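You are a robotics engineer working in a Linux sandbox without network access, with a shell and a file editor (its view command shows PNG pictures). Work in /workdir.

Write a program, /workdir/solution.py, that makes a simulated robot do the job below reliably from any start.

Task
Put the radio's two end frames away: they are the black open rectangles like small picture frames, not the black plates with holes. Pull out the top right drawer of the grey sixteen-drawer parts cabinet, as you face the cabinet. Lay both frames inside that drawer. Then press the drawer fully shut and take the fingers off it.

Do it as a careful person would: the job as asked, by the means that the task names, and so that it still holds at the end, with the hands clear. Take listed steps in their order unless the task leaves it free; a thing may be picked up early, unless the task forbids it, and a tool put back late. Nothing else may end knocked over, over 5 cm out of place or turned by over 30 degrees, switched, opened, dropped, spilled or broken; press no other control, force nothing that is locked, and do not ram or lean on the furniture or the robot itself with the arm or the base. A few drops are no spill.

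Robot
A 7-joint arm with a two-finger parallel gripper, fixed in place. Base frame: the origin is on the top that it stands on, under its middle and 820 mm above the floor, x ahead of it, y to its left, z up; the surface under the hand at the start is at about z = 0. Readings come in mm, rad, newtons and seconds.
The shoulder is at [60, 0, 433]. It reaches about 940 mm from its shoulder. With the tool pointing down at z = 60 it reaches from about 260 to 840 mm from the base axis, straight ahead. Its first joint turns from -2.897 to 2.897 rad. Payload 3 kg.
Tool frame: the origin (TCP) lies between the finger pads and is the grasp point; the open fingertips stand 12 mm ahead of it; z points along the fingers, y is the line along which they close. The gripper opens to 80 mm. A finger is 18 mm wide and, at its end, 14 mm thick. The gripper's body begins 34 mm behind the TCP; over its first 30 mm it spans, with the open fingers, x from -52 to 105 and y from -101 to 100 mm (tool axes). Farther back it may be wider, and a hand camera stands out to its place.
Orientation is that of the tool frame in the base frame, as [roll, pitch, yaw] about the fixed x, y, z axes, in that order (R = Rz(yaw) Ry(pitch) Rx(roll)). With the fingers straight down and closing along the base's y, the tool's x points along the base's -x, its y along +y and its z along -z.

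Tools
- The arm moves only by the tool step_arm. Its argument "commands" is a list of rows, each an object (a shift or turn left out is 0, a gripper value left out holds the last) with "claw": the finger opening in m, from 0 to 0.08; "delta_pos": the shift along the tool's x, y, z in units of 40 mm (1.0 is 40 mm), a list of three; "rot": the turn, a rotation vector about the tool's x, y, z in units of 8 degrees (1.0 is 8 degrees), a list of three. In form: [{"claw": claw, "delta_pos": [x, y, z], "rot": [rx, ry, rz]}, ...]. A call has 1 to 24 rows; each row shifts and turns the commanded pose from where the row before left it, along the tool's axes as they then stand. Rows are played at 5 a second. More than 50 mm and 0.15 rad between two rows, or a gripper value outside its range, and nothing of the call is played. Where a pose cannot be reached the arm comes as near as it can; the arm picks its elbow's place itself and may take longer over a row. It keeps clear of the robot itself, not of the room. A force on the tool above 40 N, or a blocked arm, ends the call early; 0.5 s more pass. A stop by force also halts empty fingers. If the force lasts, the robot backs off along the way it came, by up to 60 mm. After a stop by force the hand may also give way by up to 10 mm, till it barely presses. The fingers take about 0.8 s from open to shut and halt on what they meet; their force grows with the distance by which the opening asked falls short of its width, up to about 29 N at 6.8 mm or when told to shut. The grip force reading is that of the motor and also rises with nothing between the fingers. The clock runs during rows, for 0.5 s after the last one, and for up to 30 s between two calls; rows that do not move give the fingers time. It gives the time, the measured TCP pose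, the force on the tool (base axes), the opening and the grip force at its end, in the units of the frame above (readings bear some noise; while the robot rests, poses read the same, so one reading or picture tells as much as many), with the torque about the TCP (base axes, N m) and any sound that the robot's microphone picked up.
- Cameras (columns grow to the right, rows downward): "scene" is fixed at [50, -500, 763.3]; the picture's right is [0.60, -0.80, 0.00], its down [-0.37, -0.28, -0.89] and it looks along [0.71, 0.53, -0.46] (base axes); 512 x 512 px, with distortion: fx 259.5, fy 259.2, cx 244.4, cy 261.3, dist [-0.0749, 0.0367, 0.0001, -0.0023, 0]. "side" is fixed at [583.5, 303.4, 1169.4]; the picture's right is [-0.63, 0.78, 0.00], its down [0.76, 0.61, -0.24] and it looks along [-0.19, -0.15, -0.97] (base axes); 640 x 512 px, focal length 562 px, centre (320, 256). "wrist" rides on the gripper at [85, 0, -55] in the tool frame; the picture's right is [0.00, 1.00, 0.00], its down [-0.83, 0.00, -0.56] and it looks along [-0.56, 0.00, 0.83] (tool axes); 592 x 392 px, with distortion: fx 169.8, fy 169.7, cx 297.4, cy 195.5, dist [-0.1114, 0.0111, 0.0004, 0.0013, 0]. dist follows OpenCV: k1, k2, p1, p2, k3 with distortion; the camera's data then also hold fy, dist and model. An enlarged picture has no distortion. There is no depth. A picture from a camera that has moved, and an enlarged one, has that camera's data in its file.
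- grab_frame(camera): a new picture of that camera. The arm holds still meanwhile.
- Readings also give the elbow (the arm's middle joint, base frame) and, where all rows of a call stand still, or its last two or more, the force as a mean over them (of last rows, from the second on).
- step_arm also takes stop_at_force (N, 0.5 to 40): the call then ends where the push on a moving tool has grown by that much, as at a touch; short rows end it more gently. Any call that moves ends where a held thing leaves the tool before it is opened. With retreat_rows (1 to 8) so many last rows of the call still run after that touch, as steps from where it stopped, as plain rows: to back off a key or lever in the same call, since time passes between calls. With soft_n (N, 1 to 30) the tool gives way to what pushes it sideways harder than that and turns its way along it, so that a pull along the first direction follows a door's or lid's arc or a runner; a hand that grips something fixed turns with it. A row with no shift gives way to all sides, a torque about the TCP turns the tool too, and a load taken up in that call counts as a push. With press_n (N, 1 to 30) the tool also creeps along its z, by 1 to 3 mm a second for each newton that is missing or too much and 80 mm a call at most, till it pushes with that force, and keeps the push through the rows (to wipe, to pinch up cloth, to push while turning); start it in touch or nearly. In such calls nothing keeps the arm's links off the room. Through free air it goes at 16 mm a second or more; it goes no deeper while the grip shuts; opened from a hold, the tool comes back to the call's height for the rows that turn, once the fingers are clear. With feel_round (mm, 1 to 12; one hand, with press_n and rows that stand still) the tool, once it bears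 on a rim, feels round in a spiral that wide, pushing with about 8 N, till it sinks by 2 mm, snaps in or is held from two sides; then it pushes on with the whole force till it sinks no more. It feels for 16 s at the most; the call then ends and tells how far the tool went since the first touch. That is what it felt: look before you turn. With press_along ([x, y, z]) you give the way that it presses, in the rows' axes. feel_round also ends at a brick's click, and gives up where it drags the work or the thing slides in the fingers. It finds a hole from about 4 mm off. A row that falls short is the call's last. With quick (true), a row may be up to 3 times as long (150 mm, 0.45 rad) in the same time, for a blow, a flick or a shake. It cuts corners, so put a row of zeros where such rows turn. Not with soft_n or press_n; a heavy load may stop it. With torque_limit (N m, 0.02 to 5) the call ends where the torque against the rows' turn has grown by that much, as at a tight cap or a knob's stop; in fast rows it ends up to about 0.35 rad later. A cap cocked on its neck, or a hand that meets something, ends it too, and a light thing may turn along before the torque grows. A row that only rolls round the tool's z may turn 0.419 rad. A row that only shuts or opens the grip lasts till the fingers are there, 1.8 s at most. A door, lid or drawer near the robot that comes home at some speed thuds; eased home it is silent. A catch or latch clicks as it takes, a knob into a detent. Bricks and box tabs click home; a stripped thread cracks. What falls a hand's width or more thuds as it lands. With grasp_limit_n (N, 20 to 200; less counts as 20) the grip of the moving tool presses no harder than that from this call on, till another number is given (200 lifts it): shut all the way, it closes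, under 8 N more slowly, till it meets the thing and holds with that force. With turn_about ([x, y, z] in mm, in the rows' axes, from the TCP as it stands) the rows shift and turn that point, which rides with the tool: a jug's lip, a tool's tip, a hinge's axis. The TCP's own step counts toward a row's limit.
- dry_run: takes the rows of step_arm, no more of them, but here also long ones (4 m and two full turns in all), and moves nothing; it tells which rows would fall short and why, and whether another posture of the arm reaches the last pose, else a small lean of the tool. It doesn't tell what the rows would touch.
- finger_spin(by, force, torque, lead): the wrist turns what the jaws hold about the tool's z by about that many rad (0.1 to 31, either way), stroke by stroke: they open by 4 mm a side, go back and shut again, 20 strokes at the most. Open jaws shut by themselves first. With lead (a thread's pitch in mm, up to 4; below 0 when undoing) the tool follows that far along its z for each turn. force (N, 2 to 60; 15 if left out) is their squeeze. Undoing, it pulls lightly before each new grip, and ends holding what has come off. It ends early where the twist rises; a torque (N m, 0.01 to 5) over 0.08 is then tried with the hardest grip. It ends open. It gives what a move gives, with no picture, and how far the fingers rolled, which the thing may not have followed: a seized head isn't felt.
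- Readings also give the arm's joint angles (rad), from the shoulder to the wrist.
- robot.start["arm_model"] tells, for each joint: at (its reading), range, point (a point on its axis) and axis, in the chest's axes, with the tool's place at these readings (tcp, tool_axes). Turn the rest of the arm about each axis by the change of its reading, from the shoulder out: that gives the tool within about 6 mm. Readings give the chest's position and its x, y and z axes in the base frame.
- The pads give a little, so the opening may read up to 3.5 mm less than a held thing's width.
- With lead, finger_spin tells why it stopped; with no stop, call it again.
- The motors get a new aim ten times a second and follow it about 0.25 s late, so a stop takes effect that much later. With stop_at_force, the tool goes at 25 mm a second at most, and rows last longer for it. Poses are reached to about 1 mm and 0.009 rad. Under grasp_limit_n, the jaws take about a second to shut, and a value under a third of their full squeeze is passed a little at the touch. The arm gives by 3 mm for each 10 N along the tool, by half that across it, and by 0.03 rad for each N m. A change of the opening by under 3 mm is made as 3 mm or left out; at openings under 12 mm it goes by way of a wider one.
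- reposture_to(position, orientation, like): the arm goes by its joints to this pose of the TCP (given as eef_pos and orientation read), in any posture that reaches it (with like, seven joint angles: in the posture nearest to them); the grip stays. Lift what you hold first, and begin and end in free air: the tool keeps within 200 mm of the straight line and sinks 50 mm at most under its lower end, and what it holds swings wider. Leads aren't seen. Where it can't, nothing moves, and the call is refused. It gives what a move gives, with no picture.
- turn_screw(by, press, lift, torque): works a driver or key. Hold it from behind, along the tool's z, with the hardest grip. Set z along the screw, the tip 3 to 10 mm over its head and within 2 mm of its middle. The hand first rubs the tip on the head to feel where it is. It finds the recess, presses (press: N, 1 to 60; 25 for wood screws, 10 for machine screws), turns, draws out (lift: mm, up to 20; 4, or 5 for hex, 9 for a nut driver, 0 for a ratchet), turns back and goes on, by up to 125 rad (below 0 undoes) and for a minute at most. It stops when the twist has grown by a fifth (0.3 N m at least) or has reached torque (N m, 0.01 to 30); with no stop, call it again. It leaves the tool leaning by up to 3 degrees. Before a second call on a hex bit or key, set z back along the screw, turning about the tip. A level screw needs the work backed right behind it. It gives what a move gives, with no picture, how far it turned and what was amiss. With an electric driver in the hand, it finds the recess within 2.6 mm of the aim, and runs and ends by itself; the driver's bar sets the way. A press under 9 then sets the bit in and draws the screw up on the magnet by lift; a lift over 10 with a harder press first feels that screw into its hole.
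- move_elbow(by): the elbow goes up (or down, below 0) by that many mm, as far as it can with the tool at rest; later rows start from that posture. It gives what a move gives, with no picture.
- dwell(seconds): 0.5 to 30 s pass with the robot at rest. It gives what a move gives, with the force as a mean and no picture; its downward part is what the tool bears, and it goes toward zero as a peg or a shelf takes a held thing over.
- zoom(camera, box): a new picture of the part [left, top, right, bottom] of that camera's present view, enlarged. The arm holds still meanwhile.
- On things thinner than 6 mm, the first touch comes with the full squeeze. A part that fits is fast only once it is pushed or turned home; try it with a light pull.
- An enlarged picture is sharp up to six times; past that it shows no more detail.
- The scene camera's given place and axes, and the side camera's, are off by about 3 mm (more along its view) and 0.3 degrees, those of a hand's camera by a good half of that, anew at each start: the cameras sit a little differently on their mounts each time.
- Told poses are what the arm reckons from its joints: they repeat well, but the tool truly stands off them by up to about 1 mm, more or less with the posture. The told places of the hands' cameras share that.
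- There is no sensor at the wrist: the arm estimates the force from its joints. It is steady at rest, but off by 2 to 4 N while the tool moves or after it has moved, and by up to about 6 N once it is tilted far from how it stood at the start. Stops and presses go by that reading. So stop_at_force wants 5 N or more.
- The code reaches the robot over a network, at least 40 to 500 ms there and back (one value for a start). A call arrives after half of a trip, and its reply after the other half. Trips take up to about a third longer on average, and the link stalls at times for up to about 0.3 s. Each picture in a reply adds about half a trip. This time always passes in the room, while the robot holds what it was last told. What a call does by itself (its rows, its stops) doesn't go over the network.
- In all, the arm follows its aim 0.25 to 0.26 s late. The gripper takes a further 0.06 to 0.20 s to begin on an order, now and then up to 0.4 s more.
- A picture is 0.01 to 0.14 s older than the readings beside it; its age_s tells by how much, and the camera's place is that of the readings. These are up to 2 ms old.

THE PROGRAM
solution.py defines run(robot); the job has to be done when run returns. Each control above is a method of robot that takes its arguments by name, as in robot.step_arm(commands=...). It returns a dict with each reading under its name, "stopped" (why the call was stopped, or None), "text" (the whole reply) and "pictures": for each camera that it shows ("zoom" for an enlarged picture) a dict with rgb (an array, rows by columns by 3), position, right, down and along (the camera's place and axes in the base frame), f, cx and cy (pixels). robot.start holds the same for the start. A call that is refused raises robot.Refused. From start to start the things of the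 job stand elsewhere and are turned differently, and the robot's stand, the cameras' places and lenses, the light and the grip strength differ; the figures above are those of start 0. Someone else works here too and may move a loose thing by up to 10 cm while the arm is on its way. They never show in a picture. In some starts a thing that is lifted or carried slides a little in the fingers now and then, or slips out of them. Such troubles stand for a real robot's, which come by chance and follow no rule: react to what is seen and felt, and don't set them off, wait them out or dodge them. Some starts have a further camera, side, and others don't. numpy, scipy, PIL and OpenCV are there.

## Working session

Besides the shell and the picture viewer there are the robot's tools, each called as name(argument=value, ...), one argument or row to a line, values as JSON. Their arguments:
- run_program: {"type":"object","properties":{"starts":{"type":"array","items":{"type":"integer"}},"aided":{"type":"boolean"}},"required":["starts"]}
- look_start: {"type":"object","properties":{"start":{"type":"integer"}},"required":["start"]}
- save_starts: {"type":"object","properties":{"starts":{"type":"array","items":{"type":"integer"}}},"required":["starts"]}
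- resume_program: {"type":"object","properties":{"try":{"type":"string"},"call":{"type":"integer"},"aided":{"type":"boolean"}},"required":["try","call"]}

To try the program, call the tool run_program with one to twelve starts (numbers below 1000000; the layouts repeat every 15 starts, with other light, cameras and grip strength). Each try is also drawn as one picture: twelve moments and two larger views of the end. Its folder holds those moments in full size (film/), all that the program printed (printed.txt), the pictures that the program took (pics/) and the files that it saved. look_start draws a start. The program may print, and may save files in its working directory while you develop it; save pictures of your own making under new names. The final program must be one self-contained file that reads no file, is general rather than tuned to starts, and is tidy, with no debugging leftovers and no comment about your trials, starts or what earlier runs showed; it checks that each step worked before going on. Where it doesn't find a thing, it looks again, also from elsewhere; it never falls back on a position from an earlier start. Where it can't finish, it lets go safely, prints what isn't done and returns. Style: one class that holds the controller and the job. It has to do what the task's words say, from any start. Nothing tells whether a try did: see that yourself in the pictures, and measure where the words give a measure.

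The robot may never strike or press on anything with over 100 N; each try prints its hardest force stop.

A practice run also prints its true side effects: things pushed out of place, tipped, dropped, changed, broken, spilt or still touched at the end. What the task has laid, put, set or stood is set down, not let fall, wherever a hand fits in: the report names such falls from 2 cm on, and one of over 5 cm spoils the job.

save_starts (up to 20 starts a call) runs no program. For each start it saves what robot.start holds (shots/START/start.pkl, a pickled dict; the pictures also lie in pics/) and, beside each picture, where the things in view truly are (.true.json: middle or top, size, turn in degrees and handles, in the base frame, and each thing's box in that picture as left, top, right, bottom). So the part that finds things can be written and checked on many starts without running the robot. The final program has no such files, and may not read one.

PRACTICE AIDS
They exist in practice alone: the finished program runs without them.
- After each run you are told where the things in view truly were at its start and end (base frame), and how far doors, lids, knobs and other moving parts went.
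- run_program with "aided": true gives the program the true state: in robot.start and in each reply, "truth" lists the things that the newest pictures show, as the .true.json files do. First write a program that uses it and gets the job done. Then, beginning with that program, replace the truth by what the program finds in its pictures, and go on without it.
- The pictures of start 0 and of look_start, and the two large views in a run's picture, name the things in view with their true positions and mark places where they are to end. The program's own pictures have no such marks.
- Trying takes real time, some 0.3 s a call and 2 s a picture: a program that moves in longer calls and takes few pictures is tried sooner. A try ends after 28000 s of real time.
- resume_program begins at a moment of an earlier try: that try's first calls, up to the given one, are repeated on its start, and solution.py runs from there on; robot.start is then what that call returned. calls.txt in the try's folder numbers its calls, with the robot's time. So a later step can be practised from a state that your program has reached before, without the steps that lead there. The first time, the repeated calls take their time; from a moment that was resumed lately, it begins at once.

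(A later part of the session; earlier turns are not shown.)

```bash
cd /workdir; sed -n 420,800p dev/main.py
```

```text
            points.append(way * distance + foot * UP + steps[:, None] * along)
            tangents.append(np.tile(along, (len(steps), 1)))
            ways.append(np.tile(way, (len(steps), 1)))
    turn = frame.axes.T
    return np.vstack(points) @ turn + frame.centre, np.vstack(tangents) @ turn, np.vstack(ways) @ turn


def level_frame(centre, yaw):
    return Frame(centre, turned(yaw * UP), HALF_LENGTH, HALF_WIDTH, 0.0)


def seen_from(pose, frame):
    """A frame in the tool axes of a pose."""
    return frame._replace(centre=(frame.centre - pose.place) @ pose.axes, axes=pose.axes.T @ frame.axes)


def fit_frame(views, guess, reaches, rise, tilt, size):
    """Fits a frame near a guess; its height, tilt and size may stray by about so much."""
    def frame(values):
        return Frame(guess.centre + values[:3], guess.axes @ turned(values[3:6]),
                     *(np.array(guess[2:]) + values[6:]))

    spread = [6, 6, rise, tilt, tilt, 0.15, 0.5 * size, size, 2 * size]
    values, share = fit_edges(views, lambda trial, view: frame_edges(frame(trial), view),
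                              np.zeros(9), spread, reaches, 0.15)
    return frame(values), share


def flaws(frame, view):
    """How far a fitted frame is from an evenly black one with something lighter showing through."""
    def shades_at(xs, ys):
        x, y = np.meshgrid(xs, ys)
        return shades(view, frame.centre + np.dstack([x, y, 0 * x]) @ frame.axes.T)[0]

    along, both = np.linspace(-34, 34, 16), np.array([-1, 1])
    bars = np.append(shades_at(along, both * (frame.width - 4)),
                     shades_at(both * (frame.length - END_BAR / 2), along / 2))
    opening = shades_at(0.8 * along, np.linspace(-7, 7, 4) + frame.skew)
    black = np.median(bars)
    excess = np.array([0.6 - (np.median(view["log"]) - black),
                       np.percentile(bars, 90) - black - 0.3,
                       0.4 - np.mean(opening > black + 0.4),
                       abs(abs(frame.skew) - SKEW) - 0.7, abs(frame.width - HALF_WIDTH) - 1.4])
    return np.maximum(excess, 0) @ [1.0, 0.5, 1.0, 0.1, 0.1]


def best_frame(views, place):
    """The likeliest frame near a place, lying flat or aslant on something; None if there is none."""
    ranked = []
    for height in (5, 25, 48):
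        for _, spot, yaw in spot_frames(views[-1], at_height(place, height), 170)[:3]:
            frame, share = fit_frame(views, level_frame(spot, yaw), (9, 5, 3, 1.5), 12, 0.15, 1)
            likeness = share - flaws(frame, views[-1])
            if likeness > 0.5:
                ranked.append((likeness - np.linalg.norm(frame.centre - place) / 500, frame))
    return max(ranked, key=lambda entry: entry[0])[1] if ranked else None


def stereo_heights(first, second, centre, half, cell):
    """The height of what stands on each cell of a square, from two views; nan if not seen."""
    base = (second["eye"] - first["eye"]) * FLAT
    points = grid(centre, half + 90, 1.0, unit(base))
    images = [shades(view, points) for view in (first, second)]
    matcher = cv2.StereoSGBM_create(-16, 80, 5, 200, 1600, 1, 0, 8, 40, 2, cv2.STEREO_SGBM_MODE_HH)
    slip = matcher.compute(*(np.uint8(np.clip((top - 2.3) * 75, 0, 255) * seen)
                             for top, seen in images)) / 16
    good = (slip > -16) & cv2.erode(np.uint8(images[0][1]), np.ones((7, 7))).astype(bool)
    nearer = slip[good] / (np.linalg.norm(base) + slip[good])
    cloud = points[good] + (first["eye"] - points[good]) * nearer[:, None]
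    size = 2 * round(half / cell) + 1
    cells = np.round((cloud - centre)[:, :2] / cell).astype(int) + size // 2
    inside = ((cells >= 0) & (cells < size)).all(axis=1)
    heights = np.full((size, size), np.nan, np.float32)
    np.fmax.at(heights, (cells[inside, 1], cells[inside, 0]), cloud[inside, 2])
    return heights


def standing_things(views, centre, half=140, cell=2.0):
    """Points on the tops of the things round `centre`, from three views in an L."""
    heights = np.fmin(stereo_heights(views[0], views[1], centre, half, cell),
                      stereo_heights(views[2], views[1], centre, half, cell))
    heights = cv2.medianBlur(np.nan_to_num(heights, nan=centre[2]), 3)
    tall = heights > centre[2] + 8
    return grid(centre * FLAT, half, cell)[tall] + heights[tall][:, None] * UP


def litter(frame, view, pitch=0.5, margin=2.0):
    """Points in and round a frame at which a lead, a screw or the like lies."""
    local = grid(-FRAME_THICK * UP, 75, pitch)
    points = frame.centre + local @ frame.axes.T
    top, seen = shades(view, points)
    top = cv2.GaussianBlur(top, (0, 0), 1.0)
    bars = np.zeros(top.shape, bool)
    eye = (view["eye"] - frame.centre) @ frame.axes
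    for rise in (0, FRAME_THICK):
        x, y, _ = np.moveaxis(local + (eye - local) * rise / (eye[2] + FRAME_THICK), 2, 0)
        to_end = frame.length - END_BAR - np.abs(x)
        to_side = frame.width - LONG_BAR - np.abs(y - frame.skew)
        opening = (np.minimum(to_end, to_side) > margin) & (to_end + to_side > CHAMFER + 2 * margin)
        bars |= (np.abs(x) < frame.length + margin) & (np.abs(y) < frame.width + margin) & ~opening
    top -= np.median(top[seen & ~bars])
    top[bars] = 0
    ground = (cv2.medianBlur(np.uint8(np.clip(top * 80 + 128, 0, 255)), 41) - 128.0) / 80
    return points[seen & ~bars & ((top - ground < -0.55) | (top - ground > 0.45) | (top < -0.85))]


def clearance(tcp, axes, points, margin):
    """How far the hand's underside, widened by a margin, stays above all but a few points."""
    x, y, z = ((points - tcp) @ axes).T
    gaps = np.full(len(points), np.inf)
    for low, high, half, underside in UNDERSIDE:
        under = (x > low - margin) & (x < high + margin) & (np.abs(y) < half + margin)
        gaps[under] = np.minimum(gaps[under], z[under] - underside)
    return np.sort(np.append(gaps, np.full(6, 50.0)))[5]


def jaw_opening(bar_width):
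    return bar_width + 9.0


def plan_grasps(frame, things, scraps):
    """Ways to pinch one bar of a frame, one finger in its opening, the best first."""
    sites = [(x * EX + (side * (frame.width - LONG_BAR / 2) + frame.skew / 2) * EY, EX,
              LONG_BAR - side * frame.skew, 0.05 * abs(x) + 0.3 * side * frame.skew)
             for side in (-1, 1) for x in range(-15, 16, 5)]
    sites += [(side * (frame.length - END_BAR / 2) * EX + 0.4 * frame.skew * EY, EY, END_BAR, 14.0)
              for side in (-1, 1)]
    steep = frame.axes[2, 2] < np.cos(np.radians(7))
    grasps = []
    for place, along, width, cost in sites:
        bar = frame.centre + frame.axes @ place
        for way in (frame.axes @ along, -frame.axes @ along):
            down = -frame.axes[:, 2]
            axes = np.column_stack([way, np.cross(down, way), down]) if steep else tool_axes(way)
            if not twist_fits(bar, axes):
                continue
            x, y, _ = np.abs((scraps - bar) @ axes).T
            in_the_way = np.sum((x < FINGER_HALF + 2) & (y < jaw_opening(width) / 2 + TIP_THICK + 2))
            tcp = bar + axes[:, 2] * (FRAME_THICK - FINGERTIP)
            room, wide_room = (clearance(tcp, axes, things, margin) for margin in (3, 16))
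            risk = (min(in_the_way / 3, 25) + 0.1 * max(0, 20 - room)
                    + 2 * np.clip(2 - room, 0, 25) + 0.6 * np.clip(2 - wide_room, 0, 12))
            grasps.append(Grasp(cost + 0.8 * abs(twist(bar, axes)) + risk, bar, axes, width,
                                np.sign((frame.centre - bar) @ axes[:, 1]), along is EY))
    return sorted(grasps, key=lambda grasp: grasp.cost)


# ---------------------------------------------------------------- the controller and the job

class FrameStower:
    def __init__(self, robot):
        self.robot = robot
        self.read(robot.start)
        self.aim = self.tool       # the commanded pose, from which rows go on
        self.camera_shift = np.zeros(3)
        self.lens = make_view(robot.start["pictures"]["wrist"], self.camera_shift)
        self.cabinet = None        # x, y, z, yaw
        self.opening = 0.0
        self.drawer_floor = None   # how the floor of the open drawer looked last
        self.sightings = []        # (likeness, place) of what may be frames, the best first
        self.failed_grasps = []
        self.free_place = None     # where a frame can be set down
        self.stowed = 0

    # ---- moving

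    def read(self, reply):
        self.tool = Pose(np.array(reply["eef_pos"], float),
                         Rotation.from_euler("xyz", reply["orientation"]).as_matrix())
        self.gap = reply["finger_gap"]
        return reply["stopped"]

    def arrived(self, reply, pose):
        reached = not self.read(reply) and np.linalg.norm(self.tool.place - pose.place) < 6
        self.aim = pose if reached else self.tool
        return reached

    def move(self, *legs, **options):
        """Plays the rows for these legs. Tells whether their end was reached without a stop."""
        path = [self.aim]
        for leg in legs:
            path += route(path[-1], leg)
        for first in range(0, len(path) - 1, 24):
            part, rows = path[first:first + 25], []
            for (place, axes), (next_place, next_axes) in zip(part, part[1:]):
                turn = Rotation.from_matrix(axes.T @ next_axes).as_rotvec(degrees=True)
                rows.append({"delta_pos": ((next_place - place) @ axes / 40).tolist(),
                             "rot": (turn / 8).tolist()})
            if not self.arrived(self.robot.step_arm(commands=rows, **options), part[-1]):
                return False
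        return True

    def line(self, place, axes=None, step=35.0, **options):
        return self.move(Leg([place], axes, step), **options)

    def rise_to(self, z):
        return self.aim.place[2] > z - 1 or self.line(at_height(self.aim.place, z))

    def reposture(self, pose, like=None):
        """Goes to a pose by the joints; if no posture is given, with the elbow straight up."""
        if like is None:
            like = [bearing(pose.place - SHOULDER), -0.4, 0, 2.3, 0, 1.0, -twist(*pose)]
        angles = Rotation.from_matrix(pose.axes).as_euler("xyz")
        try:
            return self.arrived(self.robot.reposture_to(
                position=pose.place.tolist(), orientation=angles.tolist(),
                like=[float(angle) for angle in like]), pose)
        except self.robot.Refused:
            return False

    def leave_start_posture(self):
        """Goes to the first survey pose, the long way if the forearm is behind the camera mast."""
        if not self.reposture(survey_pose(45)):
            for joints in ROUND_THE_MAST:
                if not self.reposture(posture_pose(self.robot.start, joints), like=joints):
                    break
            self.reposture(survey_pose(45))

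    def travel(self, place, axes):
        """Takes the empty hand to a pose: up, across at a safe height, and down."""
        passed = [self.aim.place, *round_the_base(self.aim.place, place)]
        safe = HIGH if any(self.near_cabinet(point) for point in passed) else LOW
        self.rise_to(safe)
        above = at_height(place, max(place[2], safe))
        if not self.move(Leg(round_the_base(self.aim.place, above), axes)):
            self.rise_to(HIGH + 60)
            if not self.reposture(Pose(at_height(place, max(place[2], HIGH + 60)), axes)):
                return False
        return np.linalg.norm(self.aim.place - place) < 0.5 or self.line(place, axes)

    def go(self, place, axes):
        if not self.travel(place, axes):
            raise Unfinished("the hand could not get to where it had to")

    def set_jaws(self, opening):
        if self.read(self.robot.step_arm(commands=[{"claw": float(opening) / 1000}])):
            self.aim = self.tool

    def holds(self, width):
        return width - 3.5 < self.gap < width + 2

    # ---- looking

    def picture_of(self, points):
        """The part of the hand camera's view that holds these points, enlarged."""
        lens = dict(self.lens, eye=CAMERA_AT, axes=CAMERA_AXES)
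        u, v, _ = project(lens, (points.reshape(-1, 3) - self.tool.place) @ self.tool.axes)
        rows, columns = lens["grey"].shape
        left, top = int(np.clip(u.min(), 0, columns - 40)), int(np.clip(v.min(), 0, rows - 40))
        box = [left, top, int(np.clip(u.max(), left + 40, columns)), int(np.clip(v.max(), top + 40, rows))]
        return self.robot.zoom(camera="wrist", box=box)["pictures"]["zoom"]

    def look(self, centre, half):
        """The hand camera's view of the level square round `centre`."""
        square = grid(centre, half, half, unit(self.tool.axes[:, 0] * FLAT))
        return make_view(self.picture_of(square), self.camera_shift, self.gap)

    def calibrate(self):
        """Finds where the hand camera truly sits, if the fingers are seen clearly."""
        pads = np.array([(x, y, z) for x in (-20, 25) for y in (-62, 62) for z in (-8, 22)])
        picture = self.picture_of(self.tool.place + pads @ self.tool.axes.T)
        shift, share = fit_camera_shift(picture, self.gap)
        if share > 0.85:
            self.camera_shift = shift

    def survey_from(self, azimuth):
        """Looks over the bench from high up, and notes what looks like a frame."""
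        self.go(*survey_pose(azimuth))
        if not self.camera_shift.any() and self.gap > 70:
            self.calibrate()
        centre = SHOULDER + 500 * heading(np.radians(azimuth)) + FRAME_THICK * UP
        view = self.look(centre, 260)
        for height in (0, 22, 45):
            for _, spot, yaw in spot_frames(view, centre + height * UP, 400)[:6]:
                frame, share = fit_frame([view], level_frame(spot, yaw), (6, 4, 2.5), 0.5, 0.05, 1)
                if share - flaws(frame, view) > 0.5:
                    self.note(frame.centre, share - flaws(frame, view))

    def note(self, place, likeness):
        """Adds a sighting; of those at one place the best is kept."""
        ranked = sorted(self.sightings + [(likeness, place)], key=lambda sighting: -sighting[0])
        self.sightings = []
        for sighting in ranked:
            if all(np.linalg.norm((sighting[1] - other)[:2]) > 45 for _, other in self.sightings):
                self.sightings.append(sighting)

    # ---- the cabinet

    def cabinet_point(self, x, y, z):
        return self.cabinet[:3] + turned(self.cabinet[3] * UP) @ np.array([x, y, z])

    def in_cabinet_axes(self, points):
        return (points - self.cabinet[:3]) @ turned(self.cabinet[3] * UP)

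    def near_cabinet(self, place):
        if self.cabinet is None:
            return False
        x, y, _ = self.in_cabinet_axes(place)
        return x < PULL + TAB_FRONT + HAND_RADIUS and y < CABINET_RIGHT + HAND_RADIUS

    def facing_cabinet(self, lean=0.0):
        return tool_axes(heading(self.cabinet[3]), lean)

    def locate_cabinet(self):
        self.set_jaws(80)
        self.leave_start_posture()
        views = []
        for azimuths in ((45, 5, 85), (105, 65, 25, -15, -50)):
            for azimuth in azimuths:
                self.survey_from(azimuth)
                picture = self.robot.grab_frame(camera="wrist")["pictures"]["wrist"]
                views.append(make_view(picture, self.camera_shift))
            pose, share = find_cabinet(views)
            if share > 0.38 and self.measure_cabinet(pose):
                return
            self.rise_to(HIGH)
            self.cabinet = None
        raise Unfinished("the parts cabinet was not found")

    def measure_cabinet(self, pose):
        """Measures the pose from near by, and makes sure that this is the right column."""
        for _ in range(3):
            self.cabinet, views = pose, []
            for x, y, z in ((85, -85, 385), (85, 10, 350)):
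                if not self.travel(self.cabinet_point(x, y, z), self.facing_cabinet(TAB_LEAN)):
                    return False
                views.append(self.look(self.cabinet_point(0, y / 2 - 10, 240), 115))
            pose, share = fit_cabinet(views, front_edges(range(3), range(2)), pose,
                                      [8, 8, 3, 0.03], (10, 5, 2.5))
            beyond, own = (fit_cabinet(views[1:], front_edges([column], range(2)), pose,
                                       [0.1, 0.1, 0.1, 0.001], (4,))[1] for column in (-1, 0))
            if share > 0.5 and own > 0.6 and beyond < 0.5:
                self.cabinet = pose
                return True
            step = COLUMN if beyond >= 0.5 else -COLUMN if own <= 0.6 else 0
            pose = pose + np.append(turned(pose[3] * UP) @ EY * step, 0)
        return False

    # ---- the drawer

    def open_drawer(self):
        """Pinches the tab by its side edges and pulls; the grip tells that the drawer came along."""
        for _ in range(3):
            axes, out = self.facing_cabinet(TAB_LEAN), heading(self.cabinet[3])
            grip = self.cabinet_point(TAB_FRONT - 1, 0, TAB_HIGH + 2)
            self.go(grip + 30 * out, axes)
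            self.set_jaws(2 * TAB_HALF + 17)
            self.line(grip, axes, step=5, stop_at_force=7)
            self.set_jaws(0)
            start = self.tool.place
            if self.holds(2 * TAB_HALF):
                self.line(self.aim.place + PULL * out, axes, step=5, stop_at_force=18)
            self.opening, came_along = (self.tool.place - start) @ out, self.holds(2 * TAB_HALF)
            self.set_jaws(2 * TAB_HALF + 17)
            self.line(self.aim.place + 20 * out, axes)
            if came_along and self.opening > PULL - 5:
                self.drawer_floor = self.look_into_drawer()
                return
            self.shut_drawer()
            if not self.measure_cabinet(self.cabinet):
                break
        raise Unfinished("the drawer could not be pulled out")

    def shut_drawer(self):
        """Eases the drawer home with the shut fingers, till two presses end at the same place."""
        axes, out = self.facing_cabinet(TAB_LEAN), heading(self.cabinet[3])
        home = self.cabinet_point(TAB_FRONT + FINGERTIP, 0, TAB_HIGH + 2)
        self.go(home + (self.opening + 20) * out, axes)
        self.set_jaws(0)
        self.line(home + 8 * out, axes, step=5, stop_at_force=12)
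        before = np.inf
        for force in (8, 8, 14, 14):
            stopped = not self.line(home - 10 * out, axes, step=1.5, stop_at_force=force)
            left = (self.tool.place - home) @ out
            shut, before = stopped and abs(left) < 5 and abs(left - before) < 1, left
            self.line(self.aim.place + 6 * out, axes)
            if shut:
                break
        self.opening = 0.0 if shut else max(left, 0.0)
        self.line(self.aim.place + 25 * out, axes, step=15)
        if not shut:
```

```bash
cd /workdir; sed -n 800,1100p dev/main.py; cat dev/trace.py; cat dev/exp9.py
```

```text
        if not shut:
            raise Unfinished("the drawer does not go fully home")

    def look_into_drawer(self):
        """The shades on the floor of the open drawer, always seen from the same pose."""
        self.go(self.cabinet_point(self.opening - 90, 0, HIGH), self.facing_cabinet())
        middle = self.cabinet_point(self.opening - 70, 0, DRAWER_FLOOR + FRAME_THICK)
        points = grid(middle, 66, 1.0, heading(self.cabinet[3]))
        inside = np.abs(self.in_cabinet_axes(points[:, 0])[:, 1]) < DRAWER_HALF - 2
        return cv2.blur(shades(self.look(middle, 70), points[inside])[0], (3, 3))

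    def drawer_has_gained_a_frame(self):
        before, self.drawer_floor = self.drawer_floor, self.look_into_drawer()
        change = self.drawer_floor - before
        return np.sum(change - np.median(change) < -0.5) > 200

    # ---- finding a frame

    def find_frame(self):
        """Goes through the sightings, and looks over the bench again while none is a frame."""
        for azimuth in (None, 45, 5, 85, 25, 65, -30, 110):
            if azimuth is not None:
                self.survey_from(azimuth)
            while self.sightings:
                found = self.inspect(self.sightings.pop(0)[1])
                if found and sum(np.linalg.norm(grasp.bar - found[0].centre) < HALF_LENGTH
                                 for grasp in self.failed_grasps) < 6:
                    return found
        return None

    def inspect(self, place):
        """Measures the frame near a place from three sides. Gives it with its grasps, or None."""
        for _ in range(3):
            views = self.look_from_three_sides(place)
            frame = views and best_frame(views, place)
            if not frame:
                return None
            offset, place = np.linalg.norm((frame.centre - place)[:2]), frame.centre
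            if offset < 30:
                close = self.look(place, 65)
                frame, share = fit_frame(views + [close], frame, (3, 1.5), 5, 0.1, 1)
                if share - flaws(frame, views[-1]) > 0.55:
                    things = standing_things(views, place - FRAME_THICK * UP)
                    return frame, plan_grasps(frame, things, litter(frame, close))
        return None

    def look_from_three_sides(self, place):
        """Three views of a place from the corners of an L, clear of the cabinet and the wall."""
        x, y, _ = self.in_cabinet_axes(place)
        above = self.cabinet_point(max(x, HAND_RADIUS + 35 - CABINET_DEPTH), y, 0)
        out = unit((above - SHOULDER) * FLAT)
        corners = [above + ahead * out + aside * np.cross(UP, out)
                   for ahead, aside in ((-15, 30), (30, 30), (30, -30))]
        height, views = HIGH if any(map(self.near_cabinet, corners)) else place[2] + 225, []
        for corner in corners:
            if not self.travel(at_height(corner, height), tool_axes(-out)):
                return None
            views.append(self.look(place, 150))
        return views

    # ---- handling a frame

    def usable(self, grasps, opening):
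        """The grasps that keep the hand off the bench, wall, cabinet and drawer, the best first."""
        def has_room(grasp):
            tcp = grasp.bar + (FRAME_THICK - FINGERTIP) * grasp.axes[:, 2]
            x, y, z = self.in_cabinet_axes(tcp + HAND_OUTLINE @ grasp.axes.T).T
            return not np.any((z < 2) | (x < 6 - CABINET_DEPTH)
                              | (x < TAB_FRONT + 6) & (y < CABINET_RIGHT + 6)
                              | (x < opening + TAB_FRONT + 6) & (y < DRAWER_HALF + 6))

        def cost(grasp):
            failures = sum(np.linalg.norm(grasp.bar - other.bar) < 8
                           and grasp.axes[:, 0] @ other.axes[:, 0] > 0.9
                           for other in self.failed_grasps)
            return grasp.cost + 20 * failures + 12 * (not self.can_lay(grasp))

        return sorted((grasp for grasp in grasps if has_room(grasp)
                       and (self.can_lay(grasp) or self.free_place is not None)), key=cost)

    def pick(self, frame, grasp):
        """Takes the frame by one bar. Gives the frame in tool axes, or None."""
        down = grasp.axes[:, 2]
        self.set_jaws(jaw_opening(grasp.width))
        if not self.travel(grasp.bar - 75 * down, grasp.axes):
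            return None
        seen, share = fit_frame([self.look(frame.centre, 55)], frame, (4, 2, 1.5), 0.2, 0.005, 0.1)
        if share < 0.5 or np.linalg.norm(seen.centre - frame.centre) > 4:
            return None
        bar = seen.centre + seen.axes @ ((grasp.bar - frame.centre) @ frame.axes)
        touch = bar - FINGERTIP * down
        if (self.line(touch - 45 * down, grasp.axes)
                and self.line(touch - 3 * down, step=5, stop_at_force=7)):
            self.line(touch + (FRAME_THICK + 3) * down, step=1.5, stop_at_force=7)
        if (self.tool.place - touch) @ down > 1.3:
            self.set_jaws(0)
            held, start = seen_from(self.tool, seen), self.aim
            if self.holds(grasp.width):
                if self.line(start.place - 20 * down, step=5, stop_at_force=10):
                    if self.holds(grasp.width):
                        return held
                elif self.holds(grasp.width):
                    self.line(start.place, step=3, stop_at_force=7)
            self.set_jaws(jaw_opening(grasp.width))
        self.line(bar - 75 * down, grasp.axes, step=15)
        return None

    def carry(self, place, axes):
        """Carries the held frame low over the bench, parallel to the cabinet's front."""
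        x, y, z = self.in_cabinet_axes(self.aim.place)
        end_x, end_y, _ = self.in_cabinet_axes(place)
        clear_x, clear_y = max(x, HAND_RADIUS - CABINET_DEPTH), max(y, CABINET_RIGHT + HAND_RADIUS)
        legs = [Leg([self.cabinet_point(x, y, max(z, CARRY))])]
        if (clear_x, clear_y) != (x, y):
            legs.append(Leg([self.cabinet_point(clear_x, clear_y, max(z, CARRY))]))
        corners = ((LANE, clear_y), (LANE, end_y), (end_x, end_y))
        return self.move(*legs, Leg([self.cabinet_point(*xy, CARRY) for xy in corners], axes))

    def set_down(self):
        """Lays the held frame on the bench where one has lain before, and lets go."""
        if self.carry(*self.free_place):
            self.line(self.free_place.place + 30 * UP)
            self.line(self.free_place.place - 4 * UP, step=3, stop_at_force=7)
        elif self.gap > 3:
            self.line(at_height(self.aim.place, FINGERTIP), step=5, stop_at_force=7)
        self.set_jaws(self.gap + 6)
        self.line(self.aim.place + 60 * UP, step=15)

    def check_hold(self, held):
        """Looks at the frame in the fingers. Gives it in tool axes, or None if it has slid."""
        place, axes = self.tool
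        expected = held._replace(centre=place + axes @ held.centre, axes=axes @ held.axes)
        seen, share = fit_frame([self.look(expected.centre, 55)], expected, (6, 3, 1.5), 3, 0.06, 0.1)
        seen = seen_from(self.tool, seen)
        deep = seen.centre[2] < max(held.centre[2] + 1.6, FINGERTIP - 2.5)
        return seen if share > 0.55 and deep and seen.axes[2, 2] < -0.985 else None

    def laying_axes(self, grasp):
        """The frame lies along the drawer; held by an end, it points into the cabinet."""
        if not grasp.at_end:
            return self.facing_cabinet()
        right = heading(self.cabinet[3] + np.pi / 2)
        return turned(RIM_SLOPE * right) @ tool_axes(-grasp.side * right)

    def can_lay(self, grasp):
        return twist_fits(self.cabinet_point(PULL / 2, 0, 0), self.laying_axes(grasp))

    def laying_places(self, grasp, held):
        """Where the tool is as the frame has passed the rim, and as the palm is just above that."""
        front = self.opening + DRAWER_INNER_FRONT
        fingers = grasp.width / 2 + np.array([MIDDLE_THICK, ROOT_THICK + 2])
        if grasp.at_end:
            reach = abs(held.centre[1]) + held.length
            x = (front - fingers + reach - [0, 16]) / 2
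            y, rim = np.full(2, grasp.side * held.centre[0]), CABINET_TOP - RIM_SLOPE * x[1]
        else:
            reach = abs(held.centre[1]) + held.width
            x = np.full(2, max(front / 2 - 5 + 10 * self.stowed - held.centre[0], 56))
            y, rim = grasp.side * (reach - fingers) / 2, DRAWER_RIM
        return [self.cabinet_point(*place) for place in zip(x, y, (DRAWER_RIM - 6, rim + 2 + PALM))]

    def lay_in_drawer(self, grasp, held):
        """Takes the held frame to the drawer and lays it in. Tells whether it got near enough."""
        axes = self.laying_axes(grasp)
        beside = self.cabinet_point(LANE, CABINET_RIGHT + HAND_RADIUS + 40, CARRY)
        held = self.carry(beside, axes) and self.holds(grasp.width) and self.check_hold(held)
        if not held:
            return False
        entry, deepest = self.laying_places(grasp, held)
        x, y, _ = self.in_cabinet_axes(entry)
        raised, over = (self.cabinet_point(x, y, DRAWER_RIM + 32) for y in (CABINET_RIGHT + HAND_RADIUS, y))
        if self.move(Leg([raised]), Leg([over]), Leg([entry], step=20)):
            for nudge in (0, 2, -2, 0):
                self.line(deepest + nudge * axes[:, 1], step=5, stop_at_force=7)
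                if self.tool.place[2] < deepest[2] + 4 or not self.holds(grasp.width):
                    break
                self.line(self.aim.place + 4 * UP)
            self.set_jaws(max(self.gap + 4.5, 12.5))
            self.move(Leg([entry], step=15), Leg([at_height(entry, HIGH)]))
        elif self.holds(grasp.width):
            self.rise_to(over[2])
            self.move(Leg([raised]), Leg([beside]))
            return False
        return True

    def stow(self, frame, grasp):
        """One attempt to get a frame from the bench into the open drawer."""
        held = self.pick(frame, grasp)
        if held is None:
            self.failed_grasps.append(grasp)
            self.note(frame.centre, SURE)
            return
        if self.free_place is None:
            self.free_place = Pose(grasp.bar + (FINGERTIP - FRAME_THICK) * UP, grasp.axes)
        reached_drawer = self.can_lay(grasp) and self.lay_in_drawer(grasp, held)
        if not reached_drawer and self.holds(grasp.width):
            self.set_down()
        last_held = at_height(self.tool.place, FRAME_THICK)
        if reached_drawer and self.drawer_has_gained_a_frame():
            self.stowed += 1
        else:
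            self.note(last_held, SURE)

    def fetch_from_under_drawer(self):
        """Shuts the drawer to see and reach what is below, and moves a frame away from there."""
        self.shut_drawer()
        for _ in range(3):
            self.note(self.cabinet_point(PULL / 2, DRAWER_HALF, FRAME_THICK), SURE)
            found = self.find_frame()
            if not found:
                raise Unfinished("a frame was not found")
            frame, grasps = found[0], self.usable(found[1], 0)
            if not grasps or self.free_place is None:
                raise Unfinished("a frame lies where the hand has no room")
            if self.pick(frame, grasps[0]):
                self.set_down()
                self.note(at_height(self.tool.place, FRAME_THICK), SURE)
                break
            self.failed_grasps.append(grasps[0])
        self.open_drawer()

    # ---- the job

    def put_frames_in(self):
        self.locate_cabinet()
        self.open_drawer()
        for _ in range(ATTEMPTS):
            found = self.find_frame()
            grasps = found and self.usable(found[1], self.opening)
            if grasps:
                self.stow(found[0], grasps[0])
            else:
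                self.fetch_from_under_drawer()
            if self.stowed == FRAME_COUNT:
                return
        raise Unfinished("a frame could not be picked up and kept hold of")

    def let_go(self):
        if self.free_place is not None and 3 < self.gap < LONG_BAR + SKEW + 0.5:
            self.set_down()
        self.rise_to(HIGH + 40)

    def attempt(self, step):
        try:
            step()
        except (Unfinished, self.robot.Refused) as trouble:
            print(f"Stopped: {trouble}.")

    def run(self):
        self.attempt(self.put_frames_in)
        self.attempt(self.let_go)
        if self.opening > 0:
            self.attempt(self.shut_drawer)
            self.attempt(self.let_go)
        if self.stowed < FRAME_COUNT:
            print(f"Not done: {FRAME_COUNT - self.stowed} of the end frames not laid in the drawer.")
        if self.opening > 0:
            print(f"Not done: the drawer still stands out by {self.opening:.0f} mm.")


def run(robot):
    FrameStower(robot).run()

class Traced(FrameStower):
    def p(self,*a): print(*[np.round(x,1).tolist() if isinstance(x,(np.ndarray,np.floating,float)) else x for x in a],end=' | ')
    def read(self,reply):
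        st=super().read(reply); t=reply['text']
        if st and getattr(self,'quiet',0)==0 or (st and ('left the tool' in t or '40' in str(st))):
            self.p('STOP',t[6:11],np.round(self.tool.place).astype(int).tolist(),str(st)[:70])
        return st
    def move(self,*legs,**o):
        self.quiet='stop_at_force' in o
        ok=super().move(*legs,**o); q=self.quiet; self.quiet=0
        if not ok and not q: self.p('SHORT',self.tool.place,legs[-1].places[-1])
        return ok
    def pick(self,frame,grasp):
        held=super().pick(frame,grasp)
        self.p('\npick',np.round(grasp.bar).astype(int).tolist(),'c%d w%.0f'%(grasp.cost,grasp.width),held.centre[2] if held else None)
        return held
    def check_hold(self,held):
        global fit_frame
        ff=fit_frame; got=[]
        def f(*a): got.append(ff(*a)); return got[-1]
        fit_frame=f; r=super().check_hold(held); fit_frame=ff
        s=seen_from(self.tool,got[0][0]); self.p('hand %.2f'%got[0][1],s.centre[2]-held.centre[2],np.degrees(np.arccos(-s.axes[2,2])),'' if r else 'SLID')
        return r
    def set_jaws(self,o):
        if self.cabinet is not None and self.tool.place[2]>240 and 0<o<20 and self.gap<14 and self.tool.place[2]<300: self.p('z',self.tool.place[2])
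        super().set_jaws(o)
    def drawer_has_gained_a_frame(self):
        b=self.drawer_floor; r=super().drawer_has_gained_a_frame(); c=self.drawer_floor-b
        self.p('dark',int(np.sum(c-np.median(c)<-0.5))); return r
    def inspect(self,place):
        r=super().inspect(place)
        if not r: self.p('none at',np.round(place).astype(int).tolist())
        elif np.linalg.norm((r[0].centre-place)[:2])>15: self.p('found off',np.round(r[0].centre).astype(int).tolist(),np.degrees(np.arccos(r[0].axes[2,2])))
        return r
    def fetch_from_under_drawer(self):
        self.p('FETCH'); super().fetch_from_under_drawer()
ATTEMPTS=30
class Proxy:
    def __init__(s,r): s.r=r; s.Refused=r.Refused; s.start=r.start; s.drop=None; s.truth=[]
    def __getattr__(s,n):
        f=getattr(s.r,n)
        def g(**k):
            if n=='step_arm' and s.drop is not None:
                rows=k['commands']; i=min(int(s.drop*len(rows)),len(rows)-1); rows[i]['claw']=0.03; k['commands']=rows[:i+2]; s.drop=None
                r=dict(f(**k)); r['stopped']=r['stopped'] or 'dropped'; return r
            r=f(**k)
            if n=='zoom' and 'truth' in r: s.truth=[t for t in r['truth'] if t['name']=='end frame']
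            return r
        return g
class T(Traced):
    N=6; HIGHP=0.5
    def __init__(s,robot):
        super().__init__(Proxy(robot)); s.rng=np.random.default_rng(int(abs(robot.start['eef_pos'][0])*10)+SEED); s.n=0; s.mode=None
    def c(s,p): return np.round(s.in_cabinet_axes(np.array(p,float))).astype(int).tolist()
    def lay_in_drawer(s,grasp,held):
        s.mode=None
        if s.n<s.N and (s.stowed==0)==FIRST:
            s.n+=1; s.mode='high' if s.rng.random()<s.HIGHP else 'low'
            if s.mode=='low': s.robot.drop=s.rng.random()
        r=super().lay_in_drawer(grasp,held)
        if s.mode: s.p('DROP',s.mode,s.c(s.tool.place))
        return r
    def check_hold(s,held):
        r=super().check_hold(held)
        if r and s.mode=='high': s.robot.drop=s.rng.random()*0.85
        return r
    def read(s,reply):
        s.low=min(getattr(s,'low',999),reply['eef_pos'][2])
        if reply['stopped']=='dropped': return FrameStower.read(s,reply)
        return super().read(reply)
    def move(s,*l,**o):
        if s.robot.drop is not None: return FrameStower.move(s,*l,**o)
        return super().move(*l,**o)
    def inspect(s,place):
        r=FrameStower.inspect(s,place)
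        tr=[(s.c(t['centre']),t.get('tilt')) for t in s.robot.truth if t['centre'][2]<225 or t['centre'][2]>245]
        if r:
            e=min([np.linalg.norm(np.array(t['centre'])+[0,0,2]-r[0].centre) for t in s.robot.truth]+[99])
            s.p('got',s.c(r[0].centre),round(np.degrees(np.arccos(min(1,r[0].axes[2,2])))),tr if e>4 else '')
        else: s.p('NONE',s.c(place),tr)
        return r
    def pick(self,frame,grasp):
        self.low=999; held=FrameStower.pick(self,frame,grasp)
        self.p('\npick c%d w%.0f'%(grasp.cost,grasp.width),held.centre[2] if held else 'FAIL z%.1f'%self.low,'' if self.can_lay(grasp) else 'NOLAY')
        return held
SEED=1; FIRST=True
```

```bash
cd /workdir; ls runs | tail -20; ls runs/024_start47; cat runs/024_start47/printed.txt; grep -n -E "^ *[0-9]+" runs/024_start47/calls.txt | awk '{print}' | cut -c1-220 | sed -n 1,5p; wc runs/024_start47/calls.txt
```

```text
015_start16
015_start31
015_start6
015_start7
015_start8
016_start8
017_start8
018_start1
018_start10
018_start7
018_start9
019_start7
020_start7
022_start7
023_start10
023_start7
023_start9
024_start12
024_start47
024_start7
calls.txt
film
film.png
pics
printed.txt
solution.py
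got [175, 521, 7] 1  | 
pick c0 w11 8.0  | hand 0.97 0.3 1.8  | DROP high [22, 205, 172] | dark 0 | got [10, 198, 10] 7  | 
pick c8 w7 3.5  | DROP low [9, 177, 110] | got [11, 196, 9] 9  | 
pick c8 w7 10.6  | DROP low [5, 217, 111] | got [10, 231, 10] 8  | 
pick c15 w7 9.7  | DROP low [52, 230, 110] | got [12, 231, 10] 7  | STOP 193.8 [288, 477, 12] stopped in row 8: the force on the tool passed its limit at 40 N (the  | 
pick c15 w7 3.7  | DROP low [51, 232, 110] | got [12, 232, 11] 8  | 
pick c15 w7 9.7  | hand 0.99 4.1 6.2 SLID | DROP high [5, 218, 110] | got [116, 520, 9] 2  | 
pick c0 w11 5.1  | hand 0.98 0.7 2.2  | z 254.8 | dark 2288 | got [61, 500, 6] 2  | STOP 311.2 [447, 274, 12] stopped in row 7: the force on the tool passed its limit at 40 N (the  | 
pick c2 w7 8.2  | hand 0.98 0.5 0.9  | z 256.0 | dark 1026 | 1:1 0.8 s step_arm
2:2 3.9 s reposture_to
3:3 4.9 s step_arm
4:4 5.0 s zoom
5:5 5.2 s zoom
 233  932 4476 runs/024_start47/calls.txt
```

```bash
cd /workdir; cat runs/024_start12/printed.txt
```

```text
got [4, 397, 4] 1  | 
pick c2 w11 9.0  | STOP 81.4
 [587, 31, 109] stopped in row 8: the held thing left the tool; the commanded pose is  | SHORT [587.2, 30.8, 108.9] [587.8, 147.9, 108.6] | DROP high [5, 335, 110] | got [12, 377, 4] 1  | 
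pick c31 w11 8.5  | DROP low [5, 217, 110] | got [22, 233, 9] 6  | 
pick c9 w7 4.0  | hand 1.00 0.9 6.4  | DROP high [55, 187, 268] | dark 0 | got [-21, 193, 8] 10  | 
pick c28 w12 9.0  | hand 0.93 0.4 0.7  | DROP high [21, 207, 174] | dark 0 | got [25, 229, 9] 8  | 
pick c7 w7 10.8  | DROP low [38, 251, 91] | got [28, 228, 10] 7  | 
pick c7 w7 3.9  | DROP low [38, 246, 90] | got [29, 227, 8] 4  | 
pick c15 w7 5.5  | hand 0.99 1.8 2.1  | z 259.7 | dark 2182 | got [174, 521, 7] 1  | 
pick c1 w11 7.8  | hand 0.98 3.7 1.4 SLID | STOP 295.7 [588, 105, 107] stopped in row 6: the held thing left the tool; the commanded pose is  | SHORT [588.2, 104.8, 107.4] [572.0, -27.6, 108.6] | got [2, 223, 10] 8  | STOP 318.4 [574, 169, 94] stopped in row 4: the arm was blocked; the commanded pose is now the m | SHORT [574.1, 169.2, 94.3] [573.2, 172.8, 79.0] | 
pick c8 w7 FAIL z94.3  | got [2, 223, 11] 8  | 
pick c9 w7 8.6  | hand 0.96 -0.0 0.3  | z 255.8 | dark 2516 | 
```

```bash
cd /workdir; tr '\n' ';' < runs/024_start47/calls.txt | cut -c1-6000; echo; echo; tr '\n' ';' < runs/024_start12/calls.txt | tail -c 1500; ls runs/024_start12/pics | tail -50 | tr '\n' ' '; ls runs/024_start12/film
```

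```text
1 0.8 s step_arm;2 3.9 s reposture_to;3 4.9 s step_arm;4 5.0 s zoom;5 5.2 s zoom;6 10.4 s grab_frame;7 12.4 s step_arm;8 12.5 s zoom;9 17.3 s grab_frame;10 20.6 s step_arm;11 20.7 s zoom;12 25.6 s grab_frame;13 32.9 s step_arm;14 33.0 s zoom;15 34.4 s step_arm;16 34.5 s zoom;17 35.6 s step_arm;18 37.0 s step_arm;19 38.0 s step_arm;20 40.2 s step_arm;21 41.9 s step_arm;22 47.3 s step_arm;23 48.3 s step_arm;24 49.3 s step_arm;25 50.2 s step_arm;26 51.6 s step_arm;27 53.0 s step_arm;28 54.0 s step_arm;29 54.1 s zoom;30 55.1 s step_arm;31 58.3 s step_arm;32 59.9 s step_arm;33 60.0 s zoom;34 61.2 s step_arm;35 61.3 s zoom;36 62.5 s step_arm;37 62.6 s zoom;38 65.6 s zoom;39 67.3 s step_arm;40 70.9 s step_arm;41 72.1 s step_arm;42 72.2 s zoom;43 73.3 s step_arm;44 75.9 s step_arm;45 78.2 s step_arm;46 79.2 s step_arm;47 81.0 s step_arm;48 84.9 s step_arm;49 85.0 s zoom;50 86.1 s step_arm;51 87.9 s step_arm;52 89.7 s step_arm;53 90.7 s step_arm;54 90.7 s zoom;55 91.8 s step_arm;56 93.6 s step_arm;57 93.7 s zoom;58 95.0 s step_arm;59 95.0 s zoom;60 96.3 s step_arm;61 96.4 s zoom;62 99.8 s zoom;63 101.2 s step_arm;64 103.0 s step_arm;65 104.2 s step_arm;66 104.3 s zoom;67 105.4 s step_arm;68 108.0 s step_arm;69 110.4 s step_arm;70 111.4 s step_arm;71 113.2 s step_arm;72 115.2 s step_arm;73 117.4 s step_arm;74 119.0 s step_arm;75 119.1 s zoom;76 120.3 s step_arm;77 120.4 s zoom;78 121.6 s step_arm;79 121.7 s zoom;80 124.5 s zoom;81 125.9 s step_arm;82 127.5 s step_arm;83 129.9 s step_arm;84 129.9 s zoom;85 131.1 s step_arm;86 133.7 s step_arm;87 135.8 s step_arm;88 136.8 s step_arm;89 138.5 s step_arm;90 141.2 s step_arm;91 142.4 s step_arm;92 143.8 s step_arm;93 143.9 s zoom;94 145.1 s step_arm;95 145.2 s zoom;96 146.4 s step_arm;97 146.5 s zoom;98 149.6 s zoom;99 151.0 s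 step_arm;100 154.0 s step_arm;101 155.4 s step_arm;102 155.5 s zoom;103 156.6 s step_arm;104 159.2 s step_arm;105 161.0 s step_arm;106 162.0 s step_arm;107 163.8 s step_arm;108 164.9 s step_arm;109 166.3 s step_arm;110 169.3 s step_arm;111 169.4 s zoom;112 170.6 s step_arm;113 170.7 s zoom;114 171.9 s step_arm;115 172.0 s zoom;116 176.4 s step_arm;117 176.5 s zoom;118 177.8 s step_arm;119 177.8 s zoom;120 179.1 s step_arm;121 179.1 s zoom;122 182.5 s zoom;123 183.9 s step_arm;124 186.8 s step_arm;125 187.9 s step_arm;126 188.0 s zoom;127 189.1 s step_arm;128 191.7 s step_arm;129 193.8 s step_arm;130 194.8 s step_arm;131 196.6 s step_arm;132 197.8 s step_arm;133 199.0 s step_arm;134 201.8 s step_arm;135 201.8 s zoom;136 203.1 s step_arm;137 203.2 s zoom;138 204.4 s step_arm;139 204.5 s zoom;140 208.9 s step_arm;141 209.0 s zoom;142 210.3 s step_arm;143 210.3 s zoom;144 211.6 s step_arm;145 211.7 s zoom;146 215.1 s zoom;147 216.5 s step_arm;148 219.5 s step_arm;149 220.7 s step_arm;150 220.8 s zoom;151 221.9 s step_arm;152 224.5 s step_arm;153 226.5 s step_arm;154 227.7 s step_arm;155 229.5 s step_arm;156 231.2 s step_arm;157 231.3 s zoom;158 235.1 s step_arm;159 236.2 s step_arm;160 239.2 s step_arm;161 240.8 s step_arm;162 242.6 s step_arm;163 243.9 s step_arm;164 247.6 s step_arm;165 247.7 s zoom;166 249.0 s step_arm;167 249.0 s zoom;168 250.3 s step_arm;169 250.4 s zoom;170 254.9 s step_arm;171 255.0 s zoom;172 256.2 s step_arm;173 256.3 s zoom;174 257.5 s step_arm;175 257.6 s zoom;176 261.1 s zoom;177 262.5 s step_arm;178 263.9 s step_arm;179 265.1 s step_arm;180 265.2 s zoom;181 266.3 s step_arm;182 268.9 s step_arm;183 271.4 s step_arm;184 272.4 s step_arm;185 274.1 s step_arm;186 277.5 s step_arm;187 277.6 s zoom;188 281.1 s step_arm;189 283.1 s step_arm;190 284.1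 s step_arm;191 285.9 s step_arm;192 286.9 s step_arm;193 287.9 s step_arm;194 287.9 s zoom;195 289.0 s step_arm;196 292.1 s step_arm;197 293.7 s step_arm;198 293.8 s zoom;199 295.1 s step_arm;200 295.1 s zoom;201 296.4 s step_arm;202 296.5 s zoom;203 300.3 s zoom;204 301.5 s step_arm;205 304.1 s step_arm;206 305.5 s step_arm;207 305.6 s zoom;208 306.7 s step_arm;209 309.2 s step_arm;210 311.2 s step_arm;211 312.2 s step_arm;212 314.0 s step_arm;213 317.4 s step_arm;214 317.4 s zoom;215 321.1 s step_arm;216 323.1 s step_arm;217 324.1 s step_arm;218 325.9 s step_arm;219 327.1 s step_arm;220 328.1 s step_arm;221 328.2 s zoom;222 329.4 s step_arm;223 331.0 s step_arm;224 332.4 s step_arm;225 333.4 s step_arm;226 338.8 s step_arm;227 340.2 s step_arm;228 342.9 s step_arm;229 343.9 s step_arm;230 346.1 s step_arm;231 347.1 s step_arm;232 348.2 s step_arm;233 349.8 s step_arm;


_arm;192 269.7 s zoom;193 270.9 s step_arm;194 271.0 s zoom;195 272.2 s step_arm;196 272.3 s zoom;197 274.9 s zoom;198 276.4 s step_arm;199 280.1 s step_arm;200 281.3 s step_arm;201 281.4 s zoom;202 282.5 s step_arm;203 285.1 s step_arm;204 287.2 s step_arm;205 288.4 s step_arm;206 290.1 s step_arm;207 293.9 s step_arm;208 294.0 s zoom;209 295.7 s step_arm;210 297.1 s step_arm;211 298.9 s step_arm;212 300.5 s step_arm;213 300.6 s zoom;214 301.8 s step_arm;215 301.9 s zoom;216 303.1 s step_arm;217 303.2 s zoom;218 307.8 s step_arm;219 307.9 s zoom;220 309.1 s step_arm;221 309.2 s zoom;222 310.4 s step_arm;223 310.5 s zoom;224 313.8 s zoom;225 315.2 s step_arm;226 317.0 s step_arm;227 318.4 s step_arm;228 319.6 s step_arm;229 321.4 s step_arm;230 321.5 s zoom;231 322.7 s step_arm;232 322.8 s zoom;233 324.0 s step_arm;234 324.1 s zoom;235 327.6 s zoom;236 328.8 s step_arm;237 333.8 s step_arm;238 335.0 s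 step_arm;239 335.1 s zoom;240 336.1 s step_arm;241 338.7 s step_arm;242 340.8 s step_arm;243 341.7 s step_arm;244 343.5 s step_arm;245 349.1 s step_arm;246 350.4 s step_arm;247 350.4 s zoom;248 353.9 s step_arm;249 355.9 s step_arm;250 356.9 s step_arm;251 358.7 s step_arm;252 359.7 s step_arm;253 360.6 s step_arm;254 360.7 s zoom;255 361.9 s step_arm;256 363.5 s step_arm;257 364.9 s step_arm;258 365.9 s step_arm;259 371.3 s step_arm;260 372.7 s step_arm;261 375.2 s step_arm;262 376.1 s step_arm;263 378.4 s step_arm;264 379.4 s step_arm;265 380.6 s step_arm;266 382.2 s step_arm;198_zoom.json 198_zoom.png 199_zoom.json 199_zoom.png 204_zoom.json 204_zoom.png 211_zoom.json 211_zoom.png 219_zoom.json 219_zoom.png 224_zoom.json 224_zoom.png 226_zoom.json 226_zoom.png 228_zoom.json 228_zoom.png 229_zoom.json 229_zoom.png 233_zoom.json 233_zoom.png 241_zoom.json 241_zoom.png 247_zoom.json 247_zoom.png 249_zoom.json 249_zoom.png 251_zoom.json 251_zoom.png 253_zoom.json 253_zoom.png 255_zoom.json 255_zoom.png 257_zoom.json 257_zoom.png 258_zoom.json 258_zoom.png 265_zoom.json 265_zoom.png 267_zoom.json 267_zoom.png 269_zoom.json 269_zoom.png 270_zoom.json 270_zoom.png 275_zoom.json 275_zoom.png 283_zoom.json 283_zoom.png 291_zoom.json 291_zoom.png 00_0s.png
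01_32s.png
02_51s.png
03_76s.png
04_93s.png
05_122s.png
06_145s.png
07_180s.png
08_213s.png
09_268s.png
10_315s.png
11_382s.png
```

```bash
cd /workdir; cat > solution.py <<'EOF'
import numpy as np
def run(robot):
    print(robot.start['text'][:600])
    rows=[{"delta_pos":[0,0,0.75/40]}]+[{"delta_pos":[0,0,1.5/40]}]*7
    r=robot.step_arm(commands=rows, stop_at_force=7)
    print(r['text'][:900])
    r=robot.dwell(seconds=0.5)
    print(r['text'][:600])
EOF
```

```text
(no output)
```

resume_program(
  try="024_start47",
  call=209,
  aided=true,
)

```text
start 47: the program ran to its end; ended at 312 s after 2 calls; force stops 1, the hardest at 40 N; side effects: none; picture: runs/025_start47/film.png
truly, at the start (base frame, mm): top right parts cabinet drawer middle [212.0, 728.0, 248.0], slid to 0.0 (shut 0.0, open 125.0); end frame middle [406.0, 185.0, 4.0], turned -42.0 degrees; top right parts cabinet drawer inside top [213.0, 729.0, 231.0], turned -45.0 degrees; end frame middle [471.0, 281.0, 3.0], turned 148.0 degrees
truly, at the end (base frame, mm): top right parts cabinet drawer middle [126.0, 641.0, 248.0], slid to 122.3 (shut 0.0, open 125.0); end frame middle [109.0, 646.0, 233.0], turned -135.0 degrees; top right parts cabinet drawer inside top [127.0, 643.0, 231.0], turned -45.0 degrees; end frame middle [472.0, 281.0, 3.0], turned 148.0 degrees; adapter cord middle [501.0, 237.0, 3.0]; mains adapter middle [353.0, 354.0, 13.0], turned -97.0 degrees; clear screw box lid middle [325.0, 252.0, 56.0], turned to 95.0 degrees (shut 0.0, open 175.0); long screw middle [332.0, 211.0, 4.0], turned -35.0 degrees; long screw middle [339.0, 198.0, 4.0], turned -54.0 degrees; panel screw middle [318.0, 235.0, 5.0], turned -20.0 degrees; long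 screw middle [335.0, 200.0, 4.0], turned -52.0 degrees; panel screw middle [319.0, 230.0, 5.0], turned 5.0 degrees; cover screw middle [379.0, 155.0, 4.0], turned -45.0 degrees; cover screw middle [384.0, 151.0, 4.0], turned -5.0 degrees; panel screw middle [313.0, 240.0, 5.0], turned -45.0 degrees; thin hex nut middle [447.0, 133.0, 3.0], turned -15.0 degrees
truly, parts that move: top right parts cabinet drawer slides from 0 (shut) to 125 (open) mm: 0 at the start, 0 to 122.8 on the way, 122.3 at the end; clear screw box lid turns from 0 (shut) to 175 (open) degrees: 95 at the start, 95 to 95 on the way, 95 at the end; top third parts cabinet drawer slides from 0 (shut) to 125 (open) mm: 0 at the start, 0 to 0 on the way, 0 at the end; top second parts cabinet drawer slides from 0 (shut) to 125 (open) mm: 0 at the start, 0 to 0 on the way, 0 at the end; second third parts cabinet drawer slides from 0 (shut) to 125 (open) mm: 0 at the start, 0 to 0 on the way, 0 at the end; second right parts cabinet drawer slides from 0 (shut) to 125 (open) mm: 0 at the start, 0 to 0 on the way, 0 at the end; second second parts cabinet drawer slides from 0 (shut) to 125 (open) mm: 0 at the start, 0 to 0 on the way, 0 at the end; top left parts cabinet drawer slides from 0 (shut) to 125 (open) mm: 0 at the start, 0 to 0 on the way, 0 at the end
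time: 309.2
eef_pos: [447.2, 273.4, 18.8]
orientation: [3.141, 0.007, 2.587]
contact_force: [0.7, 0.7, 0.0]
ft_torque: [0.06, 0.02, 0.09]
finger_gap: 14.8
grip_force: 0.0
joint angles: [0.623, 0.766, -0.007, 2.311, -0.01, 0.063, 1.183]
elbow: [287.0, 161.8, 604.1]
joints allow a turn about the tool's z of: [1.745, -5.76]
chest position: [0.2, 0.2, 433.0]
chest axes: [[1.0, 0.0, 0.0], [0.0, 1.0, 0.0], [0.0, 0.0, 1.0]]
stops so far: 1, the hardest at 40 N
time: 311.3
eef_pos: [447.8, 274.0, 12.5]
orientation: [3.142, 0.006, 2.586]
contact_force: [1.5, 0.2, 0.2]
ft_torque: [0.12, 0.25, 0.08]
finger_gap: 17.4
grip_force: 0.0
joint angles: [0.621, 0.787, -0.005, 2.299, -0.01, 0.056, 1.182]
elbow: [289.9, 164.0, 598.0]
joints allow a turn about the tool's z of: [1.745, -5.76]
chest position: [0.2, 0.2, 433.0]
chest axes: [[1.0, 0.0, 0.0], [0.0, 1.0, 0.0], [0.0, 0.0, 1.0]]
stops so far: 1, the hardest at 40 N
stopped in row 7: the force on the tool changed by as much as was asked; the commanded pose now lies on the row's line, as far along as the tool got
time: 312.4
eef_pos: [447.8, 274.0, 12.5]
orientation: [3.142, 0.006, 2.586]
contact_force: [1.6, 0.5, -0.2]
mean force: [1.54, 0.34, 0.01]
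ft_torque: [0.11, 0.23, 0.08]
finger_gap: 17.4
grip_force: 0.1
joint angles: [0.621, 0.787, -0.007, 2.299, -0.01, 0.054, 1.182]
elbow: [288.9, 164.0, 598.1]
chest position: [0.2, 0.2, 433.0]
chest axes: [[1.0, 0.0, 0.0], [0.0, 1.0, 0.0], [0.0, 0.0, 1.0]]
stops so far: 1, the hardest at 40 N
```

```bash
cd /workdir; cat > solution.py <<'EOF'
import numpy as np, re
def run(robot):
    rng=np.random.default_rng(0)
    r=robot.start
    for step,n in ((1.0,14),(1.5,14),(3,10),(5,10)):
        out=[]
        for k in range(n):
            z=r['eef_pos'][2]; want=17+2*step+rng.random()*3
            r=robot.step_arm(commands=[{"delta_pos":[0,0,(z-want)/40],"claw":0.0161}])
            m=min(24,int((want-8)/step)+1)
            r=robot.step_arm(commands=[{"delta_pos":[0,0,step/40]}]*m, stop_at_force=7)
            s=str(r['stopped'])
            out.append((round(r['eef_pos'][2],1),round(r['finger_gap'],1),re.findall(r'at (\d+) N',s)))
        print(step,out, re.findall(r'stops so far.*',r['text']))
EOF
```

```text
(no output)
```

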